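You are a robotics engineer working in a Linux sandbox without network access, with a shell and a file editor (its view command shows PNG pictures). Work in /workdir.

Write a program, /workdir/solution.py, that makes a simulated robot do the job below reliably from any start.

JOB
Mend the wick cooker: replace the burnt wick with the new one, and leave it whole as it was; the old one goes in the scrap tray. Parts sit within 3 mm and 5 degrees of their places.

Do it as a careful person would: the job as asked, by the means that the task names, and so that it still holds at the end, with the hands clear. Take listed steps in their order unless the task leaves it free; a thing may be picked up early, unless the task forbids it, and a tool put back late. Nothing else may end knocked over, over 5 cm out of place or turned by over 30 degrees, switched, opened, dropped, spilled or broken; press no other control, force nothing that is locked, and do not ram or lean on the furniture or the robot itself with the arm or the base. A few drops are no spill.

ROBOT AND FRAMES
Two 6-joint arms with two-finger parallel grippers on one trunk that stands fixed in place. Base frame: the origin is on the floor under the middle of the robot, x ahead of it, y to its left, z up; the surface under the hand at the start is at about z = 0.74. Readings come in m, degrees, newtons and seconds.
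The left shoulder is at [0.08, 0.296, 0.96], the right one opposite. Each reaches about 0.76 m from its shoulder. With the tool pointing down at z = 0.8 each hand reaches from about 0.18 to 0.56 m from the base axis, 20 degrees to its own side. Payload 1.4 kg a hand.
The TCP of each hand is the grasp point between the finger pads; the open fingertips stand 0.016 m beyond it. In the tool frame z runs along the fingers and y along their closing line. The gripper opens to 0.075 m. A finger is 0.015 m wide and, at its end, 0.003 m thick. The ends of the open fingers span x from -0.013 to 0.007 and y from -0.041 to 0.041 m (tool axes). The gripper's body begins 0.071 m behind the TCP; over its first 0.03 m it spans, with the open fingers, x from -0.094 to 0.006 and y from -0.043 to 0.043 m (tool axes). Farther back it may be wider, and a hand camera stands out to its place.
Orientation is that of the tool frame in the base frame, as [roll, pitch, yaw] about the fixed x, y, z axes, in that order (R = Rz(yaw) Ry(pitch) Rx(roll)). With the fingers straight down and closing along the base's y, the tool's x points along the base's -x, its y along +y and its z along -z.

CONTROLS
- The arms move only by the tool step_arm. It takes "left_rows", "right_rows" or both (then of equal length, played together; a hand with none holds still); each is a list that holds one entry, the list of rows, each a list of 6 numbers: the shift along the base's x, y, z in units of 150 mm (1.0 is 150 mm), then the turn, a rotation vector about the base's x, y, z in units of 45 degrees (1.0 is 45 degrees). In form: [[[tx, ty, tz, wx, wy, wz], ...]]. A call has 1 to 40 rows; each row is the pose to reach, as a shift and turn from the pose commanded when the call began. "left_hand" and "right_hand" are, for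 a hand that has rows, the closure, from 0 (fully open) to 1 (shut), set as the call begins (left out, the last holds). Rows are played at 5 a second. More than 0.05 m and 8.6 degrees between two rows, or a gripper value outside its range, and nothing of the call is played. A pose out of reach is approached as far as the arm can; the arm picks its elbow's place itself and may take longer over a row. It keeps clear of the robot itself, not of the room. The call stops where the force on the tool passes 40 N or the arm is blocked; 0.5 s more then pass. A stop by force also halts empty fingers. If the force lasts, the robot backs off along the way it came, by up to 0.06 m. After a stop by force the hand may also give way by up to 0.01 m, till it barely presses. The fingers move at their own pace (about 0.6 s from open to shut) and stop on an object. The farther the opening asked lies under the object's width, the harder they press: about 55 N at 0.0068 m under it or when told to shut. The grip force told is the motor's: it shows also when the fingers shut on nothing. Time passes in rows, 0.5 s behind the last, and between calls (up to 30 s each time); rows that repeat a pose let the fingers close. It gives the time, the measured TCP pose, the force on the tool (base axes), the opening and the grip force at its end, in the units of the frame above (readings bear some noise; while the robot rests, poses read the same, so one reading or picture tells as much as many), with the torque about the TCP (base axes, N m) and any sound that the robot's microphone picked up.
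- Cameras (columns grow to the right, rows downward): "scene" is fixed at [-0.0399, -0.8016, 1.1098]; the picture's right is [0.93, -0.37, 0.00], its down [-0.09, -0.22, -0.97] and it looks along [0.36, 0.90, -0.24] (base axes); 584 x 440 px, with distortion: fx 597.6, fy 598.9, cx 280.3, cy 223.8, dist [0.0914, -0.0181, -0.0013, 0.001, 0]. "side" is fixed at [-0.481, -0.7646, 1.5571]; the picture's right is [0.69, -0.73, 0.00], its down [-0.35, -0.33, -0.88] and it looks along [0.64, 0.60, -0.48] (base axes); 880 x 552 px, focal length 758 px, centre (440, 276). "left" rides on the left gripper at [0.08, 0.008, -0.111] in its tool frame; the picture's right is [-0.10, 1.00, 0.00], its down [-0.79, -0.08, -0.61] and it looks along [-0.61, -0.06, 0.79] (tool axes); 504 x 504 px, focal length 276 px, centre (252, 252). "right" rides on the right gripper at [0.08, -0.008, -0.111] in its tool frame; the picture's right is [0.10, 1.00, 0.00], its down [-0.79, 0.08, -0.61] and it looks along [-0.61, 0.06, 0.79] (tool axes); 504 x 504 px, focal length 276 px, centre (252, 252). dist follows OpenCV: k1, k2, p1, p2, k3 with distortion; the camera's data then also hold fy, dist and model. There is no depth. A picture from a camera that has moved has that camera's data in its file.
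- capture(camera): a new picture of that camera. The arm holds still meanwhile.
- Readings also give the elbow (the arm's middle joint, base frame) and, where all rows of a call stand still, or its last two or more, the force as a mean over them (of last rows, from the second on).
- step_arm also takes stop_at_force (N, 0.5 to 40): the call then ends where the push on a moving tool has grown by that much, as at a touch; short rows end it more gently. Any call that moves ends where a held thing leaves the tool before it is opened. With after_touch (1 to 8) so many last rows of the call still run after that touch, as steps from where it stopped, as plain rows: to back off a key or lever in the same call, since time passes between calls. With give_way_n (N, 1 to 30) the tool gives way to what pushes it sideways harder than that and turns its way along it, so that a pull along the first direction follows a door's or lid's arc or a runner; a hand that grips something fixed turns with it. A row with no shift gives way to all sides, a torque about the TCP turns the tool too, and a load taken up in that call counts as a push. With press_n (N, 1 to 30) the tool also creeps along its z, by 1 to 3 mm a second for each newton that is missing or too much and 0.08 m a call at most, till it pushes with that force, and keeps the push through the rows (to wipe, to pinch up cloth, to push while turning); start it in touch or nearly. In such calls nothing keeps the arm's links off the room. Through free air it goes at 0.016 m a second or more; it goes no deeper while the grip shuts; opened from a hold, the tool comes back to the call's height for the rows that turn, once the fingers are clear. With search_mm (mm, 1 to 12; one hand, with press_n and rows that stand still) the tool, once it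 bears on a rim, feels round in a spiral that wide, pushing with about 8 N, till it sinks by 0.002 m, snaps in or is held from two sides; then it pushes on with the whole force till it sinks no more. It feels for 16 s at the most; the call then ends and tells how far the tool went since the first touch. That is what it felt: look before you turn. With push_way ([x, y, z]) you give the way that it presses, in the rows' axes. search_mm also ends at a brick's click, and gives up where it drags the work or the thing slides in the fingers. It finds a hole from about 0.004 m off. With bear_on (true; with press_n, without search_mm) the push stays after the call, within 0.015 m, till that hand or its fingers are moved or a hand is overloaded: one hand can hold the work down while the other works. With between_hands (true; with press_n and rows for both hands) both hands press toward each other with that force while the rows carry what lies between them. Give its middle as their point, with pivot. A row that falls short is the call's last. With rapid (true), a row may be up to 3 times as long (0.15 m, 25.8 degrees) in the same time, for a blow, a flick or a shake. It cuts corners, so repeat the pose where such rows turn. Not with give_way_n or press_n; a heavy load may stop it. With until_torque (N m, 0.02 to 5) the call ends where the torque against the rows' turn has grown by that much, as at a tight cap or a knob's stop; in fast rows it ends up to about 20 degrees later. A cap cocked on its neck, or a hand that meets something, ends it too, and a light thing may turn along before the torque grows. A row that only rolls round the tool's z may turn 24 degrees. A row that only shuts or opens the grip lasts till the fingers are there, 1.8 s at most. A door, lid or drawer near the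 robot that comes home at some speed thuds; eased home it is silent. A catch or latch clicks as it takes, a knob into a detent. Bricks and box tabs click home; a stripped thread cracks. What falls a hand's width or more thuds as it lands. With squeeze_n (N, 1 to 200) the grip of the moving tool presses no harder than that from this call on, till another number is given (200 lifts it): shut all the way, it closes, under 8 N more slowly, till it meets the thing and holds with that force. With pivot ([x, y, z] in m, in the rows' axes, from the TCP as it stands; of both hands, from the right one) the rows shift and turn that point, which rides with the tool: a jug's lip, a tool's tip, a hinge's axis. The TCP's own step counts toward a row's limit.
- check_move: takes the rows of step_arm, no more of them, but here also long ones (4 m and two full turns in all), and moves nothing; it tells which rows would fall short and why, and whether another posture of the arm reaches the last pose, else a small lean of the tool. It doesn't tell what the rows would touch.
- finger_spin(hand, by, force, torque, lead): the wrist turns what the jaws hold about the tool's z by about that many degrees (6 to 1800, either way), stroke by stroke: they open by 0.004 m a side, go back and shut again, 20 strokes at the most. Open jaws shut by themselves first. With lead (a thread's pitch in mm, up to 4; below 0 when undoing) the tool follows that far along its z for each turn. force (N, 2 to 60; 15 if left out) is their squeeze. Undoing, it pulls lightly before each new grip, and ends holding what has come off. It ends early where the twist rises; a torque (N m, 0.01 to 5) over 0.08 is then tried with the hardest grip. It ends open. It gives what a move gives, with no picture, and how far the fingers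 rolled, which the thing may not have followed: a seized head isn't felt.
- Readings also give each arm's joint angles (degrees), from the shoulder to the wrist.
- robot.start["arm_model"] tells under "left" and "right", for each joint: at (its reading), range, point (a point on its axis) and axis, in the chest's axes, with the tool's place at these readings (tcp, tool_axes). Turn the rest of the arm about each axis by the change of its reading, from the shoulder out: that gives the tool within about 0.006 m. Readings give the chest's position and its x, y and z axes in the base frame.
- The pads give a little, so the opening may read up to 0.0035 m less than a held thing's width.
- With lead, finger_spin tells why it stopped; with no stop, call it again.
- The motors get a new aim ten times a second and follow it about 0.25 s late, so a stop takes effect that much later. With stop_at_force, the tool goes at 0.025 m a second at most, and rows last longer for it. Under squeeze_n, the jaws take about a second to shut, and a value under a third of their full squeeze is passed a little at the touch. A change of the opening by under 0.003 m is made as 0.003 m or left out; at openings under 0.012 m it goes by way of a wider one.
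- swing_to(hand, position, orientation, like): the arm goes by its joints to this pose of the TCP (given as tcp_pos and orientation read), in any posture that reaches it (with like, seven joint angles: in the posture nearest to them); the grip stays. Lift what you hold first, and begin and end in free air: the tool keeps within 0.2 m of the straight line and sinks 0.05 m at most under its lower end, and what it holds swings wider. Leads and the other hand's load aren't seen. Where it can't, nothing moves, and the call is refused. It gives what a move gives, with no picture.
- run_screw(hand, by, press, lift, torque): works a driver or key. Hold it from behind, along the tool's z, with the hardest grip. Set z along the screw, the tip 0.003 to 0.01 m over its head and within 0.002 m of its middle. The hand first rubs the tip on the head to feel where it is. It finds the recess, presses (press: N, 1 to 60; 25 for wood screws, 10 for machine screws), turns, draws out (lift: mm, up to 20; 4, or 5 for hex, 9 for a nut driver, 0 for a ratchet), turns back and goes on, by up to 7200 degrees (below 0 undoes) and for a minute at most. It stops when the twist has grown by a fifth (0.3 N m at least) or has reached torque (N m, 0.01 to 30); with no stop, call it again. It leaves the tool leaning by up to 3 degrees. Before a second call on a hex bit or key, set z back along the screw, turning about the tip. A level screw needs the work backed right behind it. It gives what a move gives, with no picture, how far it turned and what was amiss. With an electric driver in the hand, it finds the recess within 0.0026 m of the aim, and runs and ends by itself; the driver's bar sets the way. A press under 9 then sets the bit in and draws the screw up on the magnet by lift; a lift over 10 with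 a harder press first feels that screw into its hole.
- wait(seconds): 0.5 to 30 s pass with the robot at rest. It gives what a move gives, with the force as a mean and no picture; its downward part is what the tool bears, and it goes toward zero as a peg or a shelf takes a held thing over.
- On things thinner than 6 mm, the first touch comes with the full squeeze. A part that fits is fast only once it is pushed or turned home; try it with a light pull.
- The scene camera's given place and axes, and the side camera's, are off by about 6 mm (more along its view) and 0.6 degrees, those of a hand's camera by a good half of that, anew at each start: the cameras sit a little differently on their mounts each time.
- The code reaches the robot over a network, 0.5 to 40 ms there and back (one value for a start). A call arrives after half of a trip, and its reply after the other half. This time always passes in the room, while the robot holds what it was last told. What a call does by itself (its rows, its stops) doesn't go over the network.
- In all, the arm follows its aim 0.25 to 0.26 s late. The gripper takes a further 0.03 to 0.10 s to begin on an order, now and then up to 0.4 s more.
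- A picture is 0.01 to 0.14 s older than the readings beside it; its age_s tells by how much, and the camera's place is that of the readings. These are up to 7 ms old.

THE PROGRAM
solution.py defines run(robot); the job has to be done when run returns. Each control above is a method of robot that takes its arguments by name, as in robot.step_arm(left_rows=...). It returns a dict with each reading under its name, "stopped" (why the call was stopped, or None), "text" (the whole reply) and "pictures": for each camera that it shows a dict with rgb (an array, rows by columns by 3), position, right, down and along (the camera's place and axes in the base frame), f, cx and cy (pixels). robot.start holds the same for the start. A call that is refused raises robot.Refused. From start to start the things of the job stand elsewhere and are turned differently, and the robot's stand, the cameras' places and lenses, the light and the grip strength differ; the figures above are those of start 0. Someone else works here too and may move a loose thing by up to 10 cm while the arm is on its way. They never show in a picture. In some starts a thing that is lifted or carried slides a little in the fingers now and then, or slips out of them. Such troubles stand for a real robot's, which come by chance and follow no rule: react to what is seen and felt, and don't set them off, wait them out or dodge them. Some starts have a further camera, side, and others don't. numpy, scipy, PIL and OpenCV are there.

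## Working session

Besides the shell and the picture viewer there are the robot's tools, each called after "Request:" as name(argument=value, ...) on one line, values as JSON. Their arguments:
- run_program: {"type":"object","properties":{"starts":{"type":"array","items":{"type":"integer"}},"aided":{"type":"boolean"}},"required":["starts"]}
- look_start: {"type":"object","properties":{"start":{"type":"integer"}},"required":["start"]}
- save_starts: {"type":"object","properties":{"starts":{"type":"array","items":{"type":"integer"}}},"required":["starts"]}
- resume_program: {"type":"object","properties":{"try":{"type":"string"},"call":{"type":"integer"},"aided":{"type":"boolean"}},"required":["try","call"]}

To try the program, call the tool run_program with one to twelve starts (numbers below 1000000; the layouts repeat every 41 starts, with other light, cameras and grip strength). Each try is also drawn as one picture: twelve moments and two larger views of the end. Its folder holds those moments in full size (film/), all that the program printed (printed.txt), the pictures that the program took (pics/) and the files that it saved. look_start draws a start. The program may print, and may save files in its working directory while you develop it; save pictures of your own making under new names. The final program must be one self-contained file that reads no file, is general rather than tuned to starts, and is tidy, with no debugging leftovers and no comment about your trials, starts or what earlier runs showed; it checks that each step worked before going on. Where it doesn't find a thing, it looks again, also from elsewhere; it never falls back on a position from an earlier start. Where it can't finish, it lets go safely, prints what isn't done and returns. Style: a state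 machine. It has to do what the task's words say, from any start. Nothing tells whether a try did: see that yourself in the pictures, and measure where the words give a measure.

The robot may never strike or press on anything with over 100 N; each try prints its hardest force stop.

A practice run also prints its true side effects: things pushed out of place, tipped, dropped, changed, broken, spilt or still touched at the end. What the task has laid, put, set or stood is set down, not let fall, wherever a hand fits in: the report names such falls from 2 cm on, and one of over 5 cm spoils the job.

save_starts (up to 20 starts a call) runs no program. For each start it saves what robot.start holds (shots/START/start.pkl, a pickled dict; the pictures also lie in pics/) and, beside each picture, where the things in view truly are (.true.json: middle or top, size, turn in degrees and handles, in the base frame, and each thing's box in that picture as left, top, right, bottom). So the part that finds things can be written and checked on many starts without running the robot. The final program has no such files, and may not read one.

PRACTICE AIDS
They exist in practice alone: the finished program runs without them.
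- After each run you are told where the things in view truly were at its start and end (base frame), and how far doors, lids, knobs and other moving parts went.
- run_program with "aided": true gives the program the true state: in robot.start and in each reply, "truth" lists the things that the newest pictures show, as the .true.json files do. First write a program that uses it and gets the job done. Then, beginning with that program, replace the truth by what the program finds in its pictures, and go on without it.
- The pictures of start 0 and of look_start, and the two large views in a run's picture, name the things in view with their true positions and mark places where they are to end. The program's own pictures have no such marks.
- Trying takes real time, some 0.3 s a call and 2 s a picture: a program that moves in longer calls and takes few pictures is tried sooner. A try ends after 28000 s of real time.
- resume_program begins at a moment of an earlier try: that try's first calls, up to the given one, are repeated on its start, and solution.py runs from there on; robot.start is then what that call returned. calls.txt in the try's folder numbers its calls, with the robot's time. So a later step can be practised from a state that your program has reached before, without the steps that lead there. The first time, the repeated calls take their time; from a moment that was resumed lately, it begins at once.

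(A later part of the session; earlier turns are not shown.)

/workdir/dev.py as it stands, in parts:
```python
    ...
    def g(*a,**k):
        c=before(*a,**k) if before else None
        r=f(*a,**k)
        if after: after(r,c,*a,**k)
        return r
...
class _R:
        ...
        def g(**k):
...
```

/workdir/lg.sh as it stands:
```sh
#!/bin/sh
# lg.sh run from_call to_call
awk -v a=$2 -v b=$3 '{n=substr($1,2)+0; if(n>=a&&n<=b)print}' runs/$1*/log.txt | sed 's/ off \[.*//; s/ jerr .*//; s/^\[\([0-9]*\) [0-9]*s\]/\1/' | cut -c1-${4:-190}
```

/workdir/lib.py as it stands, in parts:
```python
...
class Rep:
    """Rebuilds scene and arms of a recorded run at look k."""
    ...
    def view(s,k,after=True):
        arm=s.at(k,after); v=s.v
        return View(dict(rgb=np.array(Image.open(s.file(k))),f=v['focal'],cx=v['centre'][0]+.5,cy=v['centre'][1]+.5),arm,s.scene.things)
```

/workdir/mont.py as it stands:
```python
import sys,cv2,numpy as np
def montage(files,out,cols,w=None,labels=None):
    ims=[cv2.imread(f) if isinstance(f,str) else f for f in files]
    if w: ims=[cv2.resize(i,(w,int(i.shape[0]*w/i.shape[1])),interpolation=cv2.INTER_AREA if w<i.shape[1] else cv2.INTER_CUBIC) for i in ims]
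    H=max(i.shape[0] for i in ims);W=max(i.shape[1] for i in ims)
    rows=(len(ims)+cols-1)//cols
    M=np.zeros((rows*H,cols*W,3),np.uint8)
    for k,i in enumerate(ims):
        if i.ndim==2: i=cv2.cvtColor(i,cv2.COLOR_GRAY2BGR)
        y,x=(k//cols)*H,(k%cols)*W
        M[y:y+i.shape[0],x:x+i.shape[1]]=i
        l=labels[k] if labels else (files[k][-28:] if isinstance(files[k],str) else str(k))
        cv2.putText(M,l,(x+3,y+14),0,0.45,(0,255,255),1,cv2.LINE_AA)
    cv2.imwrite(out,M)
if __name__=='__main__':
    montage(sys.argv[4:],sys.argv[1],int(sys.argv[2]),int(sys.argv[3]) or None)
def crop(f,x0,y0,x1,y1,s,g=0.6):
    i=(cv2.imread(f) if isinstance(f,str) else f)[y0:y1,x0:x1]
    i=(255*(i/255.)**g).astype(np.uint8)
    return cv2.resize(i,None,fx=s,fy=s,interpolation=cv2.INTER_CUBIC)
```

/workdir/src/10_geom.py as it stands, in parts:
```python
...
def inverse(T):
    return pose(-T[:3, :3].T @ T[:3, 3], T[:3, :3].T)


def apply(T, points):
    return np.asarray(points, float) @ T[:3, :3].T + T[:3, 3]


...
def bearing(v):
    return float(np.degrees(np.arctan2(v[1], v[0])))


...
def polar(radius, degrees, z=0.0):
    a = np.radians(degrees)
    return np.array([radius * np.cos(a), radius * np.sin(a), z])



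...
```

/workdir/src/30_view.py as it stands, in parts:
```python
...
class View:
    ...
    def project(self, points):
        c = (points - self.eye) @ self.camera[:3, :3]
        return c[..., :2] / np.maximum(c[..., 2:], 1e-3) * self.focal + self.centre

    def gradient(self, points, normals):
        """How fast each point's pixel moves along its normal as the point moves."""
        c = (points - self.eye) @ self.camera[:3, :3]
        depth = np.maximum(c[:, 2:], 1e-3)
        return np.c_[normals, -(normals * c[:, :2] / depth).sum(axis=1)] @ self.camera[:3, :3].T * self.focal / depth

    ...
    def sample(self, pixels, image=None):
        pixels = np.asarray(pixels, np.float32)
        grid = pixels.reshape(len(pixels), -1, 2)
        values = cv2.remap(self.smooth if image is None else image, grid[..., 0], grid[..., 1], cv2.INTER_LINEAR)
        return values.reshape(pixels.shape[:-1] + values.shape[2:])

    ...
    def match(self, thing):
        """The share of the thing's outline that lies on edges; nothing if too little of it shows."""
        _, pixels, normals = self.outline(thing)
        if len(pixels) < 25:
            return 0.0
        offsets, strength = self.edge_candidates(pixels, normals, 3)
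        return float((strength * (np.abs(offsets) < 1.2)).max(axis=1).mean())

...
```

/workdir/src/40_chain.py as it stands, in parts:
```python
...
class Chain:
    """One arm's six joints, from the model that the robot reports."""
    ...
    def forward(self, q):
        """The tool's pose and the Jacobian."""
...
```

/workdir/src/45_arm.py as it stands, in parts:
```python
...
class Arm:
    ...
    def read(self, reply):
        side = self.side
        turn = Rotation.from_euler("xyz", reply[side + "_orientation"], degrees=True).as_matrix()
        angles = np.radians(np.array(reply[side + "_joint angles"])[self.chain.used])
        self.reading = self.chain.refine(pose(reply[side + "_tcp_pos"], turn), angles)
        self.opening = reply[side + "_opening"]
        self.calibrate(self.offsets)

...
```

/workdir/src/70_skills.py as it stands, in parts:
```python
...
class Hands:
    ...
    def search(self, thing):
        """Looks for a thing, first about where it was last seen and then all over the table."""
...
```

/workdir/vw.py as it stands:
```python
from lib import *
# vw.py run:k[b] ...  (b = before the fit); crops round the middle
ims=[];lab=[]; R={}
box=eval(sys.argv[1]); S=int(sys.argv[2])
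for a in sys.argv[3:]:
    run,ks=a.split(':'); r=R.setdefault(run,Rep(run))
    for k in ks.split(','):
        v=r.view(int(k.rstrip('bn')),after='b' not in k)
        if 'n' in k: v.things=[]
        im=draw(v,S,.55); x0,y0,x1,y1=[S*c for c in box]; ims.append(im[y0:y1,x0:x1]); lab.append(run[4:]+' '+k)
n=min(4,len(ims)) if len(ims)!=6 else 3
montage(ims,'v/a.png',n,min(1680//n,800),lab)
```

View /workdir/v/a.png

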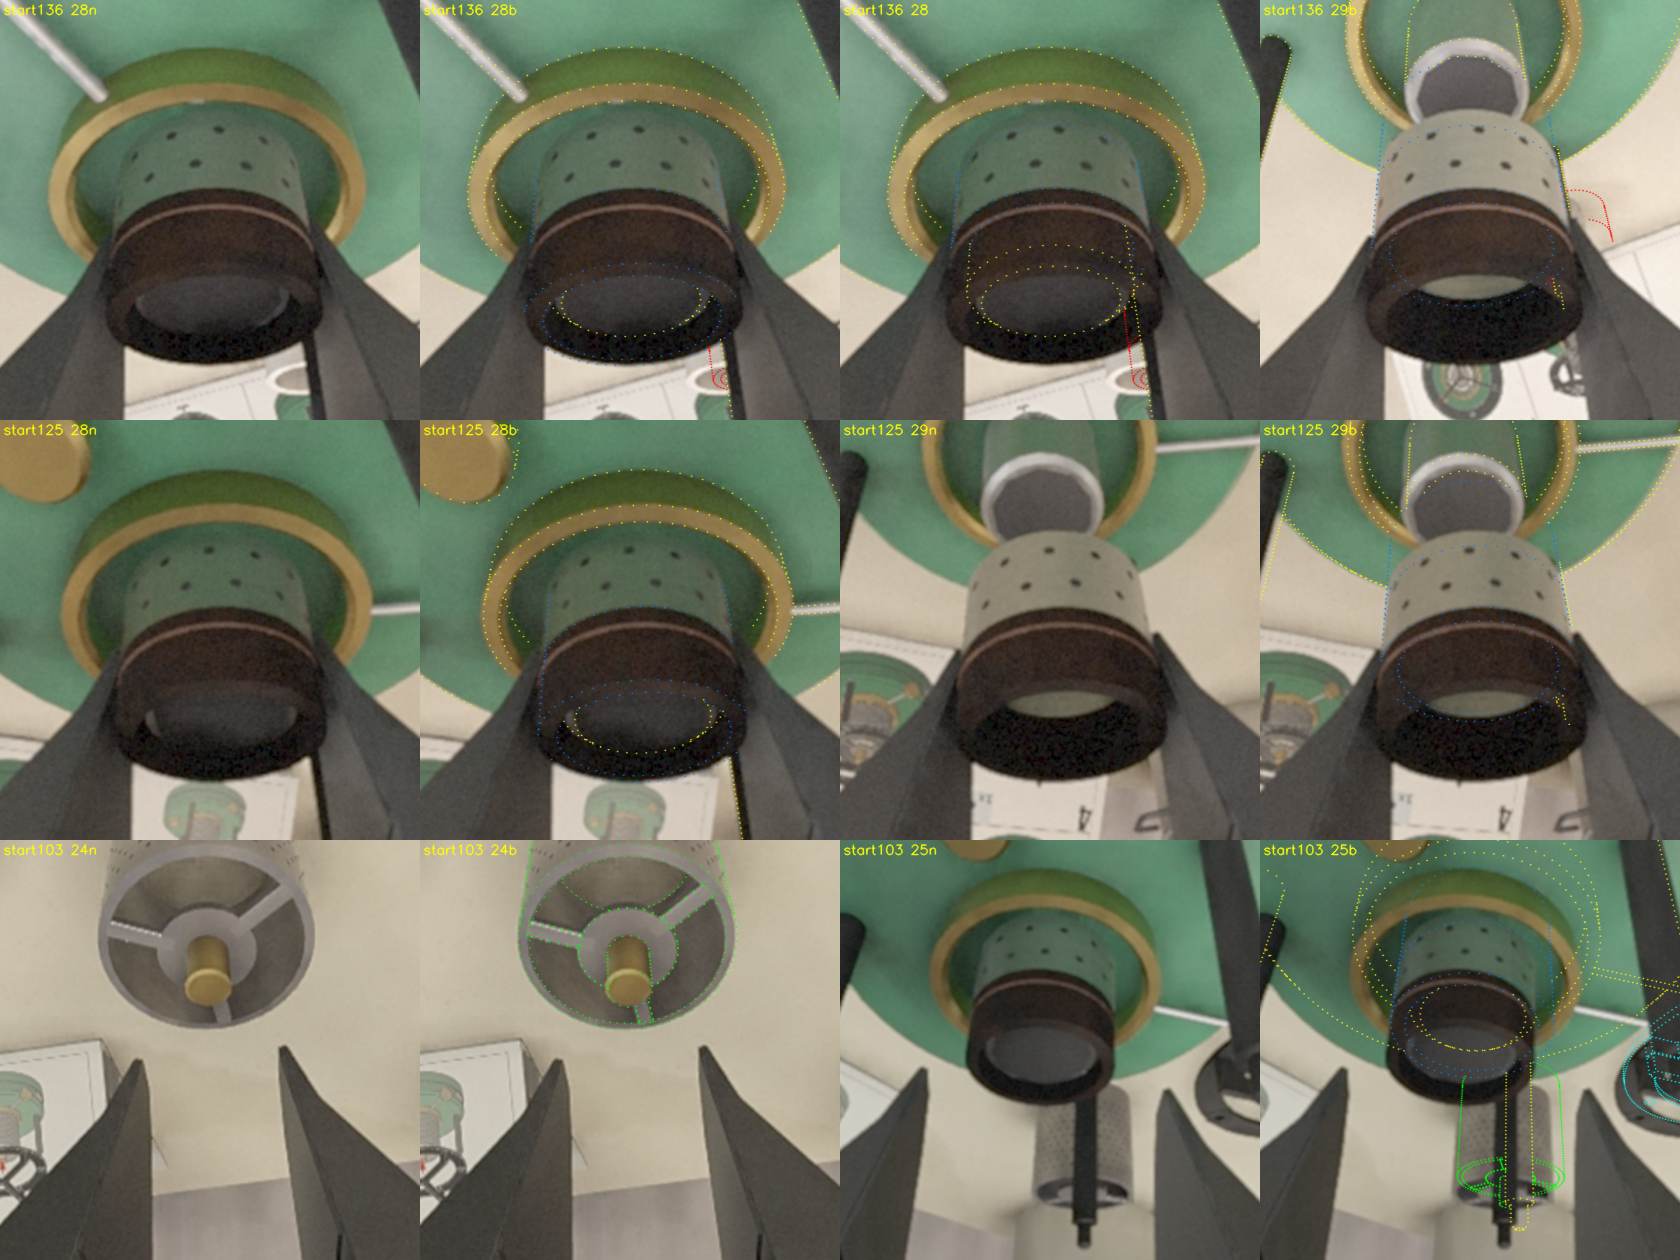

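```bash
cd /workdir; ./lg.sh 012_start103 150 245 200
```

```text
150   follow r 3 err [0.1 -0.0 -1.5]
151   follow r 21 err [-3.5 0.3 -1.3]
152   follow l 13 err [-0.1 -5.0 -3.3]
153   follow l 2 err [-4.0 1.1 -2.2]
154   grip l 0.04 -> 0.0399
155 LOOK 47 left [551.5 236.1 890.8]
155    fit chimney q0.71 d[0.2 -0.7 -0.0 0.0 -0.0 -0.0] at[558.7 233.8] -120.9
156   follow l 4 err [-2.0 0.3 0.3]
156   settle 0.7->0.7 in 0 [2.0 -0.3 -0.3 0.2 -0.1 -0.0]
157 LOOK 48 left [553.7 234.5 865.7]
157    fit chimney q0.71 d[-0.3 0.3 0.0 -0.0 0.0 0.1] at[558.5 234.0] -120.9
158   follow l 4 err [-0.4 1.5 2.1]
161   settle 1.1->0.9 in 3 [0.6 0.4 1.8 0.2 0.3 0.1]
162 LOOK 49 left [554.8 234.1 836.1]
162    fit chimney q0.68 d[0.4 0.8 0.0 0.0 0.0 0.4] at[558.9 234.9] -120.5
163   grip l 0 -> 0.0343
163 !!TROUBLE the chimney isn't between the fingers
163 == recover left
164   grip l 0 -> 0.0343
165   grip l 0.04 -> 0.0404
166   follow l 7 err [-1.7 -0.5 -1.5]
167 LOOK 50 left [553.0 232.9 874.8]
167    fit chimney q0.71 at[560.9 232.6] -128.1
167 == recover right
167  plan chimney left cost 0.0 lean 20 swing 4 to cooker [461.0 71.1 794.9]
167 == pick left chimney 
168   follow l 2 err [0.7 0.3 2.1]
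169   grip l 0.04 -> 0.0404
170 LOOK 51 left [558.5 233.8 895.5]
170    fit chimney q0.70 d[-0.0 0.2 -0.0 0.0 -0.0 0.1] at[560.9 232.8] -127.9
171   follow l 4 err [-1.3 0.6 1.1]
171   settle 0.4->0.4 in 0 [1.3 -0.6 -1.1 0.1 0.0 -0.2]
172 LOOK 52 left [556.5 234.1 866.7]
172    fit chimney q0.70 d[-0.1 0.6 0.0 -0.0 0.0 0.1] at[560.8 233.4] -127.9
173   follow l 4 err [-1.6 -0.7 1.8]
177   settle 1.1->1.0 in 4 [-0.0 0.0 -2.0 -0.2 0.2 -0.1]
178 LOOK 53 left [557.7 234.0 840.1]
178    fit chimney q0.69 d[0.1 -0.8 0.0 -0.0 0.0 -0.1] at[560.9 232.6] -127.9
179   grip l 0 -> 0.0149
180 LOOK 54 left [557.8 234.2 840.0]
180    fit chimney q0.72 d[0.2 0.7 -0.3 0.0 0.1 -0.0] z0.4 tilt0.2
181   follow l 3 err [-1.2 1.0 -2.2]
182   follow l 6 err [-0.5 0.4 -2.2]
183 LOOK 55 left [557.3 234.6 872.7]
183    fit chimney q0.79 d[-0.1 0.1 -0.1 -0.0 -0.1 0.1] z33.2 tilt0.4
183  plan chimney left cost 0.0 lean 20 swing 5 to cooker [461.0 71.1 794.9]
183 == seat left 
184   follow l 8 err [-1.8 -0.7 -1.0]
185   follow l 9 err [-2.7 -0.8 1.0]
186   follow l 3 err [-1.8 -0.1 -4.4]
187 LOOK 56 left [456.7 72.6 962.1]
187    fit chimney q0.78 d[0.0 0.2 -0.1 -0.1 0.0 0.1] z122.6 tilt0.6
187    fit cooker q0.76 d[-12.3 -2.2 0.0 -0.0 0.0 1.8] at[448.7 68.8] -144.0
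188   follow l 1 err [-0.4 -0.1 -1.2]
189   settle 4.4->1.0 in 1 [0.4 1.4 -1.9 0.2 -0.1 -0.0]
190 LOOK 57 left [445.9 69.4 958.3]
190    fit chimney q0.77 d[0.2 -0.0 -0.0 0.0 0.1 0.0] z118.8 tilt0.3
190    fit cooker q0.76 d[-1.1 -1.0 0.0 -0.0 0.0 -0.4] at[447.6 67.8] -144.4
191   follow l 7 err [-1.3 1.9 -3.7]
192 LOOK 58 left [443.6 71.4 914.7]
192    fit chimney q0.77 d[0.3 -0.1 -0.1 0.1 0.2 -0.0] z75.2 tilt0.5
192    fit cooker q0.81 d[0.3 0.1 -0.0 -0.0 0.0 -0.1] at[447.9 68.0] -144.4
193   settle 3.4->0.8 in 1 [-0.3 -0.3 -2.0 0.2 -0.1 -0.1]
194 LOOK 59 left [445.7 70.3 915.4]
194    fit chimney q0.77 d[-0.1 0.0 0.0 -0.0 -0.0 -0.0] z75.9 tilt0.3
194    fit cooker q0.80 d[0.0 0.1 -0.0 -0.0 0.0 -0.1] at[447.9 68.0] -144.5
195   pulse want [0.3 -0.7 -4.7] got [1.1 0.1 -0.1]
196   pulse want [-1.3 -0.2 -0.2] got [-0.7 0.3 -0.3]
197   pulse want [0.0 -0.8 -4.7] got [0.1 -0.7 -2.9]
198   pulse want [0.2 -0.5 -4.6] got [0.9 -1.1 -2.6]
199   pulse want [-1.0 0.6 -0.2] got [-0.0 -0.0 0.1]
200   pulse want [-0.5 0.3 -4.4] got [-0.1 0.7 -2.8]
201   pulse want [-0.4 -0.1 -2.5] got [-0.2 0.1 -0.7]
202   pulse want [-0.1 -0.2 -0.0] got [-0.1 -0.2 0.2]
203 LOOK 60 left [446.8 69.7 906.4]
203    fit chimney q0.78 d[-0.1 0.1 0.0 -0.1 -0.1 0.0] z66.9 tilt0.6
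203    fit cooker q0.80 d[0.1 0.4 0.0 0.0 -0.0 0.0] at[448.0 68.4] -144.5
203 !!TROUBLE the chimney doesn't enter its seat
203 == recover left
204   grip l 0 -> 0.0149
205 LOOK 61 left [446.9 69.6 906.5]
205    fit chimney q0.78 d[0.0 0.0 -0.0 0.0 0.0 0.0] z67.0 tilt0.6
206   follow l 7 err [-1.3 1.4 -1.0]
206 == recover right
206  plan chimney left cost 0.1 lean 20 swing 7 to cooker [448.0 68.6 794.9]
206 == seat left 
207   follow l 1 err [0.0 -0.0 -1.1]
208   follow l 1 err [-0.2 0.8 -3.0]
209 LOOK 62 left [445.3 71.2 963.3]
209    fit chimney q0.78 d[-0.2 0.0 0.1 0.0 -0.1 0.0] z123.9 tilt0.2
209    fit cooker q0.78 d[0.6 0.3 0.0 0.0 0.0 0.0] at[448.6 68.8] -144.4
210   follow l 1 err [-1.2 0.8 -1.6]
211   settle 4.2->0.5 in 1 [0.7 0.0 -0.2 0.1 -0.1 0.0]
212 LOOK 63 left [445.6 70.8 956.6]
212    fit chimney q0.77 d[0.0 0.1 -0.0 -0.1 0.0 -0.0] z117.1 tilt0.2
212    fit cooker q0.75 d[-0.2 -0.1 0.0 -0.0 0.0 0.1] at[448.4 68.7] -144.4
213   follow l 7 err [-0.1 -0.5 2.2]
214 LOOK 64 left [445.8 70.0 920.6]
214    fit chimney q0.76 d[0.2 -0.0 0.0 0.0 0.2 0.0] z81.0 tilt0.3
214    fit cooker q0.81 d[-0.3 -0.5 -0.0 0.0 -0.0 -0.0] at[448.1 68.2] -144.4
217   settle 2.9->1.0 in 3 [-0.1 0.3 1.7 -0.3 -0.8 0.1]
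218 LOOK 65 left [447.1 69.3 911.8]
218    fit chimney q0.76 d[0.0 -0.0 -0.0 0.0 0.0 -0.0] z72.2 tilt0.9
218    fit cooker q0.79 d[-0.0 0.2 -0.0 -0.0 -0.0 -0.0] at[448.1 68.4] -144.4
219   pulse want [0.1 0.2 0.0] got [0.2 0.5 0.1]
220 LOOK 66 left [447.2 69.8 911.9]
220    fit chimney q0.76 d[-0.0 0.0 0.0 0.0 -0.0 0.0] z72.3 tilt0.9
220    fit cooker q0.79 d[0.2 0.4 0.0 0.0 -0.0 0.0] at[448.3 68.8] -144.4
220 !!TROUBLE the chimney doesn't enter its seat
220 == recover left
221   grip l 0 -> 0.0149
222 LOOK 67 left [447.0 69.8 911.8]
222    fit chimney q0.76 d[0.0 -0.0 0.0 -0.0 0.0 -0.0] z72.2 tilt0.9
223   follow l 7 err [-2.1 1.1 -3.4]
223 == recover right
223  plan chimney left cost 0.1 lean 20 swing 7 to cooker [448.3 69.0 794.9]
223 == seat left 
224   follow l 1 err [-0.4 0.1 -2.7]
225 LOOK 68 left [445.4 70.9 963.8]
225    fit chimney q0.78 d[-0.3 0.0 0.0 -0.0 -0.2 0.0] z124.3 tilt0.4
225    fit cooker q0.77 d[0.4 -0.4 0.0 0.0 0.0 0.1] at[448.7 68.4] -144.4
226   follow l 1 err [-1.3 -0.5 0.8]
227   follow l 2 err [-1.8 -0.4 -0.2]
228   settle 5.4->0.8 in 2 [1.2 0.1 -0.2 0.0 0.1 -0.2]
229 LOOK 69 left [444.8 70.2 956.6]
229    fit chimney q0.77 d[0.0 0.0 0.0 -0.0 0.0 -0.0] z117.1 tilt0.1
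229    fit cooker q0.76 d[-0.8 -1.0 -0.0 0.0 -0.0 -0.2] at[447.8 67.4] -144.5
230   follow l 7 err [-0.3 1.1 1.1]
231 LOOK 70 left [445.0 70.3 919.5]
231    fit chimney q0.77 d[0.3 -0.1 -0.0 0.1 0.2 0.0] z79.9 tilt0.1
231    fit cooker q0.81 d[-0.0 0.2 -0.0 -0.0 0.0 -0.0] at[447.8 67.6] -144.6
233   settle 2.5->1.0 in 2 [0.4 -0.0 -2.5 0.2 -0.3 0.0]
234 LOOK 71 left [445.3 69.7 916.0]
234    fit chimney q0.77 d[-0.0 0.0 -0.0 -0.0 -0.0 0.0] z76.5 tilt0.4
234    fit cooker q0.80 d[0.4 0.5 -0.0 0.0 -0.0 0.1] at[448.2 68.1] -144.4
235   pulse want [1.1 -0.0 -4.6] got [1.1 -0.9 -0.8]
236   pulse want [-0.5 1.1 -0.2] got [-0.5 -0.1 0.1]
237   pulse want [-0.1 0.9 -0.1] got [-0.2 0.1 -0.1]
238   pulse want [0.1 0.7 -2.7] got [0.1 0.9 -2.5]
239   pulse want [0.8 -0.5 -4.5] got [1.4 0.2 -1.7]
240   pulse want [-0.6 -0.3 -3.1] got [0.4 0.7 -0.2]
241   pulse want [-0.5 -0.8 -0.0] got [-0.4 -0.8 0.4]
242   pulse want [-0.5 -0.1 -3.3] got [-0.3 0.6 -6.1]
243   pulse want [0.9 -1.2 -4.1] got [1.1 -1.2 -0.5]
244   pulse want [-0.3 0.2 -2.9] got [-1.0 -0.7 -2.3]
245 LOOK 72 left [446.9 68.5 902.5]
245    fit chimney q0.77 d[0.7 -0.0 -0.4 0.1 0.4 0.0] z63.0 tilt1.6
245    fit cooker q0.81 d[-0.5 -0.2 0.0 -0.0 -0.0 -0.1] at[447.7 67.9] -144.6
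```

```bash
cd /workdir; ./lg.sh 012_start136 38 62 200; ./lg.sh 012_start125 205 234 200
```

```text
38   follow l 2 err [-1.1 -0.4 0.9]
39   follow l 5 err [0.0 0.1 4.0]
40   follow l 2 err [0.5 -0.1 7.6]
41 LOOK 15 left [385.9 462.6 765.4]
41    fit pan support q0.73 d[-0.1 0.3 -0.1 -0.5 -0.1 0.0] z-0.1 tilt0.8
42   grip l 0.04 -> 0.0396
43   follow l 7 err [-0.7 -0.5 -1.2]
44 LOOK 16 left [385.2 462.1 819.2]
44    fit pan support q0.75 d[-1.8 -2.8 -0.0 0.0 -0.0 0.0] at[408.7 472.4] -63.5
44  plan chimney left cost 2.2 lean 20 swing 0 to table [560.0 400.0 740.0]
44 == pick left chimney 
45   follow l 5 err [-0.4 -0.3 3.8]
46   follow l 9 err [-2.1 -0.8 -0.1]
47   follow l 1 err [-0.5 -0.6 -0.5]
48   grip l 0.04 -> 0.0396
49 LOOK 17 left [452.3 228.9 947.7]
49    fit cooker q0.78 d[-2.5 -0.1 -0.0 -0.0 0.0 0.1] at[453.4 229.3] -92.3 | chimney q0.75 d[-0.1 -0.2 0.4 -0.2 -0.0 0.1] loc[-0.1 -0.2 55.4] tilt0.2 turn0.1
50   follow l 4 err [-1.2 0.1 -0.5]
50   settle 0.4->0.4 in 0 [1.2 -0.1 0.5 0.1 -0.0 0.3]
51 LOOK 18 left [449.4 230.2 920.4]
51    fit cooker q0.80 d[0.1 0.4 -0.0 -0.0 0.0 0.0] at[453.5 229.7] -92.3 | chimney q0.75 d[-0.0 0.1 -0.0 0.0 0.0 -0.1] loc[-0.1 -0.1 55.4] tilt0.2 turn-0.0
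52   follow l 4 err [-1.7 0.0 0.1]
53   settle 1.2->0.4 in 1 [0.0 0.5 -0.4 0.1 0.4 0.1]
54 LOOK 19 left [450.8 230.0 893.7]
54    fit cooker q0.79 d[0.1 0.0 0.0 -0.0 0.0 -0.1] at[453.6 229.8] -92.4 | chimney q0.73 d[-0.0 0.1 0.0 0.1 0.0 -0.1] loc[-0.1 0.0 55.4] tilt0.2 turn-0.1
55   grip l 0 -> 0.0149
56 LOOK 20 left [450.7 230.1 893.5]
56    fit chimney q0.76 d[0.4 -0.2 0.0 -0.3 0.3 -0.5] z55.2 tilt0.4
57   follow l 3 err [-0.8 0.4 -1.6]
58   follow l 13 err [-0.4 -0.1 -2.0]
59 LOOK 21 left [450.0 230.4 963.3]
59    fit chimney q0.74 d[-0.3 -0.0 0.1 0.0 -0.2 0.1] z125.0 tilt0.2
59  plan chimney left cost 2.2 lean 20 swing -0 to table [560.0 400.0 740.0]
59 == set_down left  
60   follow l 10 err [1.6 -1.3 7.3]
61   follow l 5 err [-1.2 0.5 0.4]
62 LOOK 22 left [555.6 399.9 863.7]
62    fit chimney q0.66 d[0.6 -0.3 4.8 1.1 -0.6 2.5] z20.7 tilt0.4
205 LOOK 58 left [506.4 357.3 954.5]
205    fit chimney q0.71 d[-0.1 0.1 0.0 -0.1 -0.0 -0.0] z114.8 tilt0.2
205    fit cooker q0.76 d[0.1 -0.5 -0.0 0.0 -0.0 -0.0] at[510.5 358.8] -154.9
206   follow l 7 err [-2.3 -1.0 1.5]
207 LOOK 59 left [504.7 356.0 920.1]
207    fit chimney q0.70 d[0.2 -0.1 -0.1 0.1 0.1 0.1] z80.4 tilt0.3
207    fit cooker q0.78 d[0.5 -0.8 -0.0 -0.0 0.0 -0.2] at[511.1 358.1] -155.1
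215   settle 4.3->1.2 in 8 [0.8 0.2 -2.3 0.4 -0.1 0.1]
216 LOOK 60 left [507.0 356.8 915.9]
216    fit chimney q0.71 d[0.1 0.1 -0.1 -0.1 0.0 0.1] z76.2 tilt0.4
216    fit cooker q0.77 d[-0.1 1.3 0.1 -0.0 -0.0 0.1] at[511.0 359.4] -155.0
220   settle 2.3->0.8 in 4 [0.1 0.2 -2.0 0.2 0.0 -0.1]
221 LOOK 61 left [507.5 357.8 915.6]
221    fit chimney q0.72 d[0.0 -0.1 0.0 0.1 0.0 0.1] z76.0 tilt0.2
221    fit cooker q0.78 d[-0.3 0.4 -0.0 0.0 -0.0 0.1] at[510.7 359.7] -154.9
222   pulse want [0.5 0.5 -4.7] got [-0.4 0.3 -2.6]
223   pulse want [1.2 0.3 -4.5] got [-0.0 0.2 -0.8]
224   pulse want [1.2 0.1 -4.5] got [1.4 0.3 -2.0]
225   pulse want [-0.3 -0.1 -3.1] got [-0.1 -0.2 -0.1]
226   pulse want [-0.3 -0.0 -2.8] got [0.1 -1.4 -0.4]
227   pulse want [-0.4 0.9 -2.8] got [-0.4 1.4 -0.6]
228   pulse want [0.0 -0.3 -0.0] got [-0.0 0.2 0.0]
229   pulse want [0.1 -0.4 -0.0] got [-0.0 0.4 0.1]
230   pulse want [0.0 -0.5 -0.0] got [0.0 0.0 0.0]
231   pulse want [0.0 -0.5 -0.0] got [0.2 -1.6 -0.0]
232 LOOK 62 left [508.4 357.3 909.3]
232    fit chimney q0.73 d[0.0 0.0 -0.1 -0.0 0.0 -0.0] z69.6 tilt0.5
232    fit cooker q0.78 d[0.1 -0.7 -0.0 0.0 -0.0 -0.1] at[510.8 359.1] -155.0
232 !!TROUBLE the chimney doesn't enter its seat
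232 == recover left
233   grip l 0 -> 0.0147
234 LOOK 63 left [508.2 357.4 909.1]
234    fit chimney q0.73 d[0.0 0.0 0.0 -0.0 0.0 -0.0] z69.5 tilt0.6
```

```bash
cd /workdir; python3 vw.py "(130,60,370,300)" 3 012_start136:21,22b,22,24 012_start103:49,50b 012_start125:62,150; ./lg.sh 012_start125 372 572 170 | grep -v "pulse\|fit cooker\|LOOK" | tail -75
```

```text
514   follow l 2 err [-2.6 1.3 -1.5]
515   follow l 4 err [-3.4 2.2 4.6]
516   follow l 3 err [-3.4 1.9 8.2]
517    fit chimney q0.65 d[0.0 0.1 0.1 -0.1 0.1 0.1] z0.0 tilt0.7
518   grip l 0.04 -> 0.0399
519   follow l 7 err [0.5 1.0 -0.4]
520    fit chimney q0.61 d[-0.6 1.0 0.0 -0.0 -0.0 -0.0] at[375.0 223.4] 171.5
520  plan chimney left cost 0.3 lean 20 swing 12 to cooker [513.0 358.6 795.0]
520 == pick left chimney 
521   follow l 1 err [-0.3 1.3 0.8]
522   grip l 0.04 -> 0.0399
523    fit chimney q0.63 d[0.1 0.7 0.0 -0.0 -0.0 0.1] at[375.1 224.0] 171.6
524   follow l 4 err [-2.7 1.2 -2.2]
524   settle 0.9->0.9 in 0 [2.7 -1.2 2.2 -0.3 -0.6 0.0]
525    fit chimney q0.63 d[-0.0 -0.2 -0.0 -0.0 -0.0 -0.1] at[375.1 223.8] 171.5
526   follow l 4 err [-1.7 0.3 -0.5]
528   settle 1.2->0.7 in 2 [0.9 -0.7 0.1 -0.4 -0.6 -0.1]
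529    fit chimney q0.59 d[0.2 -0.5 0.0 0.0 0.0 -0.1] at[375.2 223.2] 171.5
530   grip l 0 -> 0.0147
531    fit chimney q0.64 d[-0.5 0.8 0.0 -0.3 0.0 0.1] z0.1 tilt0.3
532   follow l 3 err [-0.8 -0.3 -1.3]
533   follow l 6 err [0.1 -0.5 -0.9]
534    fit chimney q0.72 d[-0.1 -0.1 0.0 0.1 -0.1 0.0] z34.3 tilt0.3
534  plan chimney left cost 0.3 lean 20 swing -0 to table [365.0 220.0 740.0]
534 == set_down left  
535   follow l 1 err [-5.5 2.7 -1.9]
536    fit chimney q0.73 d[0.0 -0.0 -0.0 0.1 0.0 0.1] z23.0 tilt1.0
537   follow l 3 err [-2.6 1.8 -1.2]
538   follow l 4 err [-1.9 1.6 4.2]
539   follow l 3 err [-1.9 1.6 7.8]
540    fit chimney q0.67 d[-0.1 -0.0 0.1 -0.0 -0.0 -0.1] z-0.3 tilt0.4
541   grip l 0.04 -> 0.0399
542   follow l 7 err [0.1 1.2 -0.3]
543    fit chimney q0.62 d[-0.1 1.5 0.0 -0.0 0.0 0.3] at[362.3 223.2] 170.8
543  plan chimney left cost 0.3 lean 20 swing 12 to cooker [513.0 358.6 795.0]
543 == pick left chimney 
544   follow l 1 err [-3.1 1.0 -1.7]
545   grip l 0.04 -> 0.0399
546    fit chimney q0.62 d[0.0 0.1 -0.0 0.0 -0.0 0.0] at[362.3 223.3] 170.8
547   follow l 4 err [-2.1 0.6 -2.6]
547   settle 0.7->0.7 in 0 [2.1 -0.6 2.6 -0.3 -0.8 0.1]
548    fit chimney q0.64 d[0.0 -0.2 -0.0 -0.0 -0.0 -0.0] at[362.3 223.1] 170.8
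549   follow l 4 err [-3.7 1.6 -2.5]
550   settle 2.6->0.8 in 1 [-0.4 -0.3 1.5 0.1 0.3 -0.1]
551    fit chimney q0.60 d[0.5 0.1 0.0 -0.0 0.0 0.1] at[362.9 223.3] 171.0
552   grip l 0 -> 0.0344
552 !!TROUBLE the chimney isn't between the fingers
552 == recover left
553   grip l 0 -> 0.0344
554   grip l 0.04 -> 0.0395
555   follow l 7 err [0.0 0.0 -1.3]
556    fit chimney q0.64 at[364.0 222.5] 174.1
556 == recover right
556  plan chimney left cost 0.3 lean 20 swing 9 to cooker [513.0 358.6 795.0]
556 == pick left chimney 
557   follow l 2 err [0.4 -0.1 0.5]
558   grip l 0.04 -> 0.0395
559    fit chimney q0.63 d[0.2 -0.3 -0.0 -0.0 -0.0 -0.1] at[364.2 222.2] 173.9
560   follow l 4 err [-3.9 1.3 -2.4]
561   settle 1.3->0.5 in 1 [1.0 -0.5 2.0 0.1 0.1 -0.0]
562    fit chimney q0.62 d[-0.1 -0.1 -0.0 0.0 0.0 0.1] at[364.1 222.2] 174.0
563   follow l 4 err [-3.5 0.8 -2.2]
564   settle 2.5->1.0 in 1 [0.7 -0.3 2.0 0.1 -0.1 0.0]
565    fit chimney q0.60 d[0.3 -0.2 -0.0 -0.0 0.0 0.0] at[364.4 222.0] 174.0
566   grip l 0 -> 0.0344
566 !!TROUBLE the chimney isn't between the fingers
566 == recover left
567   grip l 0 -> 0.0344
568   grip l 0.04 -> 0.0403
569   follow l 7 err [0.8 0.7 -0.0]
570    fit chimney q0.64 at[365.0 222.7] 174.6
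570 == recover right
570  plan chimney left cost 0.4 lean 20 swing 8 to cooker [513.0 358.6 795.0]
571   follow l 3 err [2.3 0.7 3.0]
572   follow l 14 err [-0.1 0.6 -0.0]
```

View /workdir/v/a.png

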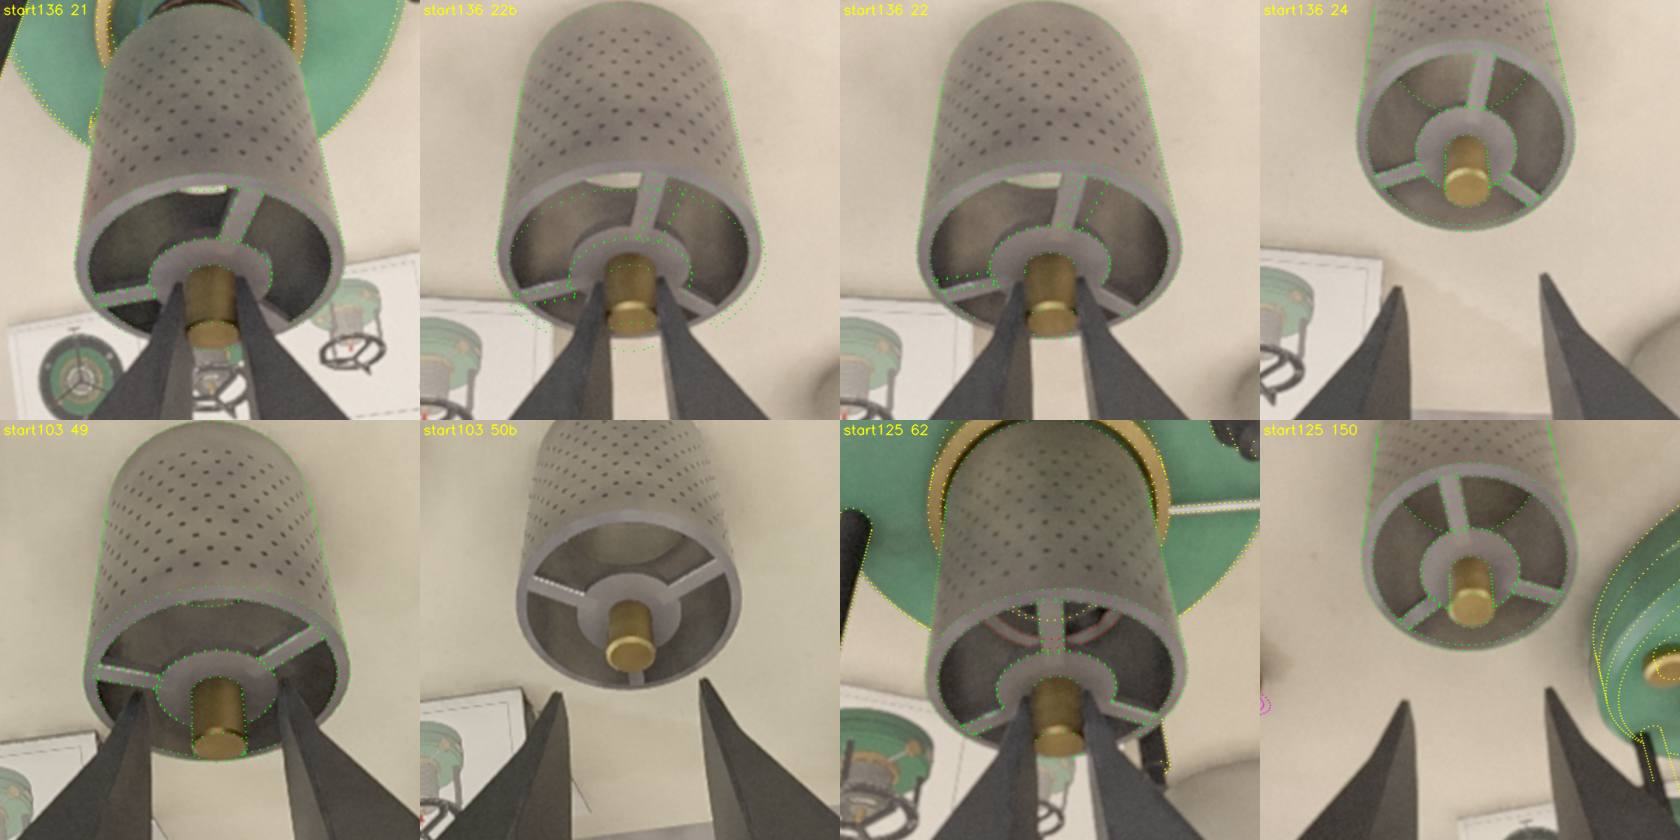

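```bash
cd /workdir; cat plot.py; cat > pu.py <<'E'
from lib import *
from plot import *
P=[]
for d in sys.argv[1:]:
  for f in glob.glob(f'runs/{d}*/rec.pkl'): P+=[(f,)+p for p in pickle.load(open(f,'rb'))['pulses']]
print(len(P))
W=np.degrees([p[2] for p in P]); G=np.degrees([p[3] for p in P]); S=np.degrees([p[4] for p in P]); L=np.array([p[6] is not None for p in P])
for j in range(6):
    for sg in(1,-1):
        out=f'j{j+1} {sg:+d}'
        for lo,hi in((.04,.15),(.15,.3),(.3,.5),(.5,.7),(.7,3)):
            m=(sg*W[:,j]>lo)&(sg*W[:,j]<=hi)&(S[:,j]==0)
            out+=f' | n{m.sum():3d} w{(sg*W[m,j]).mean():.2f} g{(sg*G[m,j]).mean():.2f}±{(G[m,j]-W[m,j]).std():.2f}' if m.sum()>1 else ' | '+' '*21
        print(out)
    m=np.abs(W[:,j])<.04; print('   idle',m.sum(),G[m,j].std().round(3))
E
python3 pu.py 012
```

```text
import cv2,numpy as np
COL=[(200,60,0),(0,0,220),(0,160,0),(160,0,160),(0,160,200),(90,90,90)]
def scatter(sets,title,W=400,H=300,ylim=None):
    im=np.full((H,W,3),255,np.uint8); X=np.concatenate([s[0] for s in sets]); Y=np.concatenate([s[1] for s in sets])
    x0,x1=X.min(),X.max()+1e-9; y0,y1=ylim or (Y.min(),Y.max()+1e-9)
    f=lambda x,y:(int(30+(x-x0)/(x1-x0)*(W-40)),int(H-20-(y-y0)/(y1-y0)*(H-40)))
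    for y in np.arange(np.ceil(y0),y1+1e-6,1 if y1-y0<12 else 5): cv2.line(im,f(x0,y),f(x1,y),(225,225,225)); cv2.putText(im,'%g'%y,(2,f(0,y)[1]+4),0,.35,(0,0,0))
    for k,(xs,ys) in enumerate(sets):
        for x,y in zip(xs,ys): cv2.circle(im,f(x,y),2,COL[k%6],-1)
    cv2.putText(im,f'{title}  x {x0:.2f}..{x1:.2f}',(30,12),0,.45,(0,0,0)); return im
def grid(ims,c,out='/workdir/v/a.png'):
    ims=ims+[np.full_like(ims[0],255)]*(-len(ims)%c); cv2.imwrite(out,np.vstack([np.hstack(ims[i:i+c]) for i in range(0,len(ims),c)]))
221
j1 +1 |                       |                       |                       |                       |                      
j1 -1 |                       |                       |                       |                       |                      
   idle 219 0.065
j2 +1 |                       |                       | n 13 w0.41 g0.11±0.16 | n 34 w0.61 g0.25±0.17 | n  8 w0.85 g0.57±0.14
j2 -1 |                       |                       |                       |                       | n  2 w0.80 g0.34±0.05
   idle 136 0.029
j3 +1 |                       |                       |                       |                       | n  6 w1.98 g2.00±0.29
j3 -1 |                       |                       |                       | n  3 w0.64 g0.45±0.49 | n  2 w1.18 g1.53±0.31
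   idle 206 0.088
j4 +1 |                       | n  6 w0.24 g0.17±0.19 | n  6 w0.43 g0.39±0.14 |                       |                      
j4 -1 | n  2 w0.14 g0.02±0.05 | n 28 w0.22 g0.10±0.13 | n 34 w0.39 g0.35±0.20 | n  8 w0.56 g0.33±0.14 | n 30 w1.04 g0.90±0.28
   idle 67 0.025
j5 +1 | n 20 w0.10 g0.09±0.08 | n 17 w0.22 g0.13±0.11 | n  7 w0.37 g0.26±0.13 |                       |                      
j5 -1 | n 31 w0.10 g0.05±0.07 | n 25 w0.21 g0.09±0.06 | n  6 w0.38 g0.24±0.12 | n  2 w0.53 g0.29±0.07 |                      
   idle 67 0.037
j6 +1 | n 15 w0.12 g0.11±0.08 | n 18 w0.19 g0.24±0.12 | n  2 w0.33 g0.44±0.03 |                       |                      
j6 -1 | n 13 w0.12 g0.15±0.11 | n 18 w0.19 g0.17±0.10 | n  3 w0.31 g0.31±0.09 |                       |                      
   idle 143 0.035
```

```bash
cd /workdir; cat > fo.py <<'E'
import re,glob,sys,numpy as np
np.set_printoptions(suppress=True,precision=2,linewidth=180)
F=[]
for d in sys.argv[1:]:
  for f in sorted(glob.glob(f'runs/{d}*/log.txt')):
    rows=[]
    for l in open(f):
        m=re.search(r'follow (\w) (\d+) err \[(.*?)\] jerr \[(.*?)\] run \[(.*?)\]',l)
        if m:
            e,j,r=[np.array(m.group(k).split(),float) for k in(3,4,5)]
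            rows.append((m.group(1),int(m.group(2)),e,j/10,r))
    F.append((f,rows))
for j in range(6):
  for sg in (1,-1):
    out=f'j{j+1}{sg:+d}'; A=[]
    for f,rows in F:
        x=[(r[3][j]*sg,abs(r[4][j]),k) for k,r in enumerate(rows) if r[0]=='l' and r[4][j]*sg>.4 and r[2][2]<3.5]
        if len(x)<3: continue
        x=np.array(x); out+=f' | n{len(x):3d} {x[:,0].mean():+.2f}±{x[:,0].std():.2f}'
        e=0;p=[]
        for k in range(len(x)): p.append([x[k,0],x[k,0]-e,x[k,0]-(x[k-1,0] if k else 0)]); e+=.4*(x[k,0]-e)
        A+=p
    if A: print(out,' rms raw/ema/prev',np.sqrt((np.array(A)**2).mean(0)))
E
python3 fo.py 012
```

```text
j1+1 | n  9 +0.12±0.20 | n 16 -0.00±0.15 | n  8 +0.10±0.25 | n 12 +0.05±0.14  rms raw/ema/prev [0.19 0.2  0.24]
j1-1 | n  8 +0.03±0.29 | n 15 -0.03±0.19 | n  5 +0.13±0.20 | n 10 +0.01±0.28  rms raw/ema/prev [0.25 0.28 0.36]
j2+1 | n 29 -0.33±0.27 | n 91 -0.05±0.28 | n 82 -0.28±0.26 | n 40 -0.20±0.34  rms raw/ema/prev [0.36 0.29 0.36]
j2-1 | n 30 -0.01±0.32 | n 76 +0.05±0.31 | n 35 +0.13±0.36 | n 37 -0.05±0.30  rms raw/ema/prev [0.33 0.35 0.42]
j3+1 | n 32 +0.35±0.41 | n 96 +0.23±0.37 | n 40 +0.31±0.39 | n 37 +0.30±0.39  rms raw/ema/prev [0.48 0.43 0.53]
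j3-1 | n 34 -0.47±0.45 | n 86 -0.24±0.43 | n 50 -0.35±0.44 | n 43 -0.43±0.54  rms raw/ema/prev [0.58 0.49 0.59]
j4+1 | n 32 -0.10±0.38 | n 77 -0.30±0.33 | n 36 -0.14±0.38 | n 39 +0.06±0.41  rms raw/ema/prev [0.42 0.38 0.45]
j4-1 | n 34 -0.06±0.42 | n113 -0.31±0.31 | n 76 +0.03±0.27 | n 40 +0.07±0.34  rms raw/ema/prev [0.38 0.34 0.42]
j5+1 | n  5 -0.14±0.14 | n 11 -0.02±0.19 | n 11 +0.11±0.20  rms raw/ema/prev [0.21 0.22 0.28]
j5-1 | n  5 -0.16±0.24 | n 14 -0.02±0.12 | n  5 +0.07±0.13 | n 11 +0.23±0.30  rms raw/ema/prev [0.26 0.26 0.35]
j6+1 | n  7 +0.12±0.14 | n 11 -0.11±0.10 | n  3 -0.05±0.13 | n 12 +0.25±0.16  rms raw/ema/prev [0.22 0.17 0.21]
j6-1 | n  6 -0.01±0.38 | n 13 -0.12±0.18 | n  6 +0.23±0.33 | n 15 +0.11±0.27  rms raw/ema/prev [0.31 0.32 0.39]
```

```bash
cd /workdir; cat > fo.py <<'E'
from lib import *
import re
D=[]
for d in sys.argv[1:]:
  for f in sorted(glob.glob(f'runs/{d}*/log.txt')):
    rec=pickle.load(open(f.replace('log.txt','rec.pkl'),'rb')); calls={c[0]:c for c in rec['calls']}; ch={s:Chain(rec['start'],s) for s in('left','right')}
    for l in open(f):
        m=re.search(r'\[(\d+) .*follow (\w) (\d+) err \[(.*?)\] jerr \[(.*?)\] run \[(.*?)\]',l)
        if m:
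            e,j,r=[np.array(m.group(k).split(),float) for k in(4,5,6)]; c=calls[int(m.group(1))]; side='left' if m.group(2)=='l' else 'right'
            q=np.radians(np.array(c[2][side+'_joint angles'])[ch[side].used]); T,J=ch[side].forward(q)
            w={'pan support':3,'chimney':1.4}.get(c[3][0][0],.4) if c[3] and c[3][0][1]==side else 0
            if w and e[2]>3 and (J@np.radians(r))[2]<0: continue
            D.append(dict(run=f,side=side,n=int(m.group(3)),e=e,j=j/10,r=r,J=J,w=w,q=q))
print(len(D))
for j in range(6):
    S=[d for d in D if abs(d['r'][j])>.4 and (d['n']<10 or j in(0,4,5))]
    sg=np.array([np.sign(d['r'][j]) for d in S]); y=np.array([d['j'][j] for d in S]); lv=np.array([d['J'][2,j] for d in S]); w=np.array([d['w'] for d in S]); sp=np.array([abs(d['r'][j])/d['n'] for d in S]); ln=np.array([abs(d['r'][j]) for d in S])
    feats={'1':1+0*y,'lev':lv,'w*lev':w*lv,'dir':sg,'dir|lev|':sg*abs(lv),'dir*w':sg*w,'dir*speed':sg*np.minimum(sp,2),'dir*short':sg*np.exp(-ln/2)}
    use=[]; res=y; print('j',j+1,len(y),'rms',np.sqrt((y**2).mean()).round(3))
    for _ in range(4):
        best=min((np.linalg.lstsq(np.array([feats[k] for k in use+[f]]).T,y,rcond=None)[1].sum() or 1e9,f) for f in feats if f not in use); use.append(best[1])
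        print('    ',dict(zip(use,np.linalg.lstsq(np.array([feats[k] for k in use]).T,y,rcond=None)[0].round(2).tolist())),np.sqrt(best[0]/len(y)).round(3))
E
python3 fo.py 012
```

```text
567
j 1 114 rms 0.216
     {'dir*speed': 0.03} 0.21
     {'dir*speed': 0.03, '1': 0.03} 0.208
     {'dir*speed': 0.03, '1': 0.03, 'dir*short': -0.11} 0.207
     {'dir*speed': 0.03, '1': 0.03, 'dir*short': -0.1, 'dir*w': -0.02} 0.206
j 2 412 rms 0.336
     {'lev': 0.31} 0.311
     {'lev': 0.31, 'dir*w': -0.08} 0.3
     {'lev': 0.31, 'dir*w': -0.11, 'dir*speed': 0.07} 0.295
     {'lev': 0.28, 'dir*w': -0.08, 'dir*speed': 0.16, 'dir|lev|': -0.28} 0.288
j 3 408 rms 0.514
     {'lev': -1.06} 0.418
     {'lev': -2.02, '1': -0.27} 0.417
     {'lev': -2.12, '1': -0.3, 'dir': 0.01} 0.417
     {'lev': -2.09, '1': -0.29, 'dir': 0.39, 'dir|lev|': -1.34} 0.416
j 4 446 rms 0.384
     {'dir*speed': -0.14} 0.333
     {'dir*speed': -0.2, 'dir|lev|': 1.96} 0.33
     {'dir*speed': -0.22, 'dir|lev|': 3.19, 'dir*short': -0.13} 0.328
     {'dir*speed': -0.28, 'dir|lev|': 1.39, 'dir*short': -0.25, 'dir': 0.18} 0.327
j 5 83 rms 0.262
     {'dir': 0.03} 0.26
     {'dir': 0.09, 'dir*speed': -0.14} 0.254
     {'dir': 0.2, 'dir*speed': -0.24, 'dir*short': -0.17} 0.251
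     {'dir': 0.24, 'dir*speed': -0.24, 'dir*short': -0.2, 'dir|lev|': -7.81} 0.25
j 6 96 rms 0.368
     {'dir*short': 0.36} 0.326
     {'dir*short': 0.36, 'w*lev': -39.22} 0.323
     {'dir*short': 0.37, 'w*lev': -48.01, '1': 0.04} 0.321
     {'dir*short': 0.39, 'w*lev': -50.24, '1': 0.04, 'dir*w': -0.04} 0.319
```

```bash
cd /workdir; cat > t9.py <<'E'
from lib import *
ims=[]
for run,k,pn in (('012_start136',26,'burnt'),('012_start125',26,'burnt'),('012_start85',26,'burnt'),('009_start8',28,'burnt'),('009_start8',30,'burnt'),('009_start8',36,'fresh'),('009_start8',34,'fresh'),('012_start103',42,'fresh')):
    R=Rep(run); v=R.view(k); p=getattr(R.scene,pn); e=apply(inverse(p.place),v.eye); b=bearing(e)
    zs=np.arange(-.002,.053,.00025); P=np.array([[polar(.028,b+a,z) for a in range(-40,41,2)] for z in zs])
    c=v.sample(v.project(apply(p.place,P))).mean(1); g=np.linalg.norm(np.gradient(c,axis=0),axis=1)
    pk=[(round(zs[i]*1e3,1),int(g[i]*4)) for i in range(1,len(zs)-1) if g[i]>g[i-1] and g[i]>=g[i+1] and g[i]>1.2]
    print(run,k,pn,f'{v.match(p):.2f}',[(float(a),b) for a,b in pk])
    U=np.array([[polar(.028,b+a,z) for a in np.arange(-80,81,.5)] for z in zs[::-1]]); im=v.sample(v.project(apply(p.place,U)))
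    ims.append((255*(im[...,::-1]/255)**.6).astype(np.uint8))
cv2.imwrite('v/a.png',np.vstack([np.hstack(ims[:4]),np.hstack(ims[4:])]))
E
python3 t9.py
```

```text
012_start136 26 burnt 0.65 [(8.8, 5), (20.5, 5), (28.2, 31), (33.0, 26), (35.0, 26), (50.0, 7)]
012_start125 26 burnt 0.59 [(28.2, 21), (32.8, 17), (35.2, 17), (50.0, 7)]
012_start85 26 burnt 0.56 [(8.8, 5), (18.3, 5), (28.2, 27), (33.2, 23), (34.7, 23), (50.0, 6)]
009_start8 28 burnt 0.62 [(0.0, 43), (6.8, 11), (9.0, 12), (18.5, 14), (21.0, 13), (28.2, 74), (33.5, 30), (34.7, 31), (50.0, 9)]
009_start8 30 burnt 0.74 [(-0.5, 4), (8.8, 6), (18.0, 5), (20.7, 5), (28.0, 33), (33.2, 19), (35.0, 18), (50.2, 8)]
009_start8 36 fresh 0.79 [(0.0, 35), (6.5, 18), (9.0, 16), (18.5, 17), (21.0, 15), (28.0, 40), (33.2, 84), (34.5, 85), (50.0, 20)]
009_start8 34 fresh 0.77 [(0.0, 32), (2.0, 5), (4.5, 8), (6.8, 12), (9.0, 17), (18.5, 16), (21.0, 15), (28.0, 24), (33.5, 77), (34.5, 76), (50.0, 49)]
012_start103 42 fresh 0.68 [(0.0, 32), (6.8, 9), (8.8, 10), (18.8, 11), (21.0, 10), (28.0, 46), (33.2, 51), (34.5, 51)]
```

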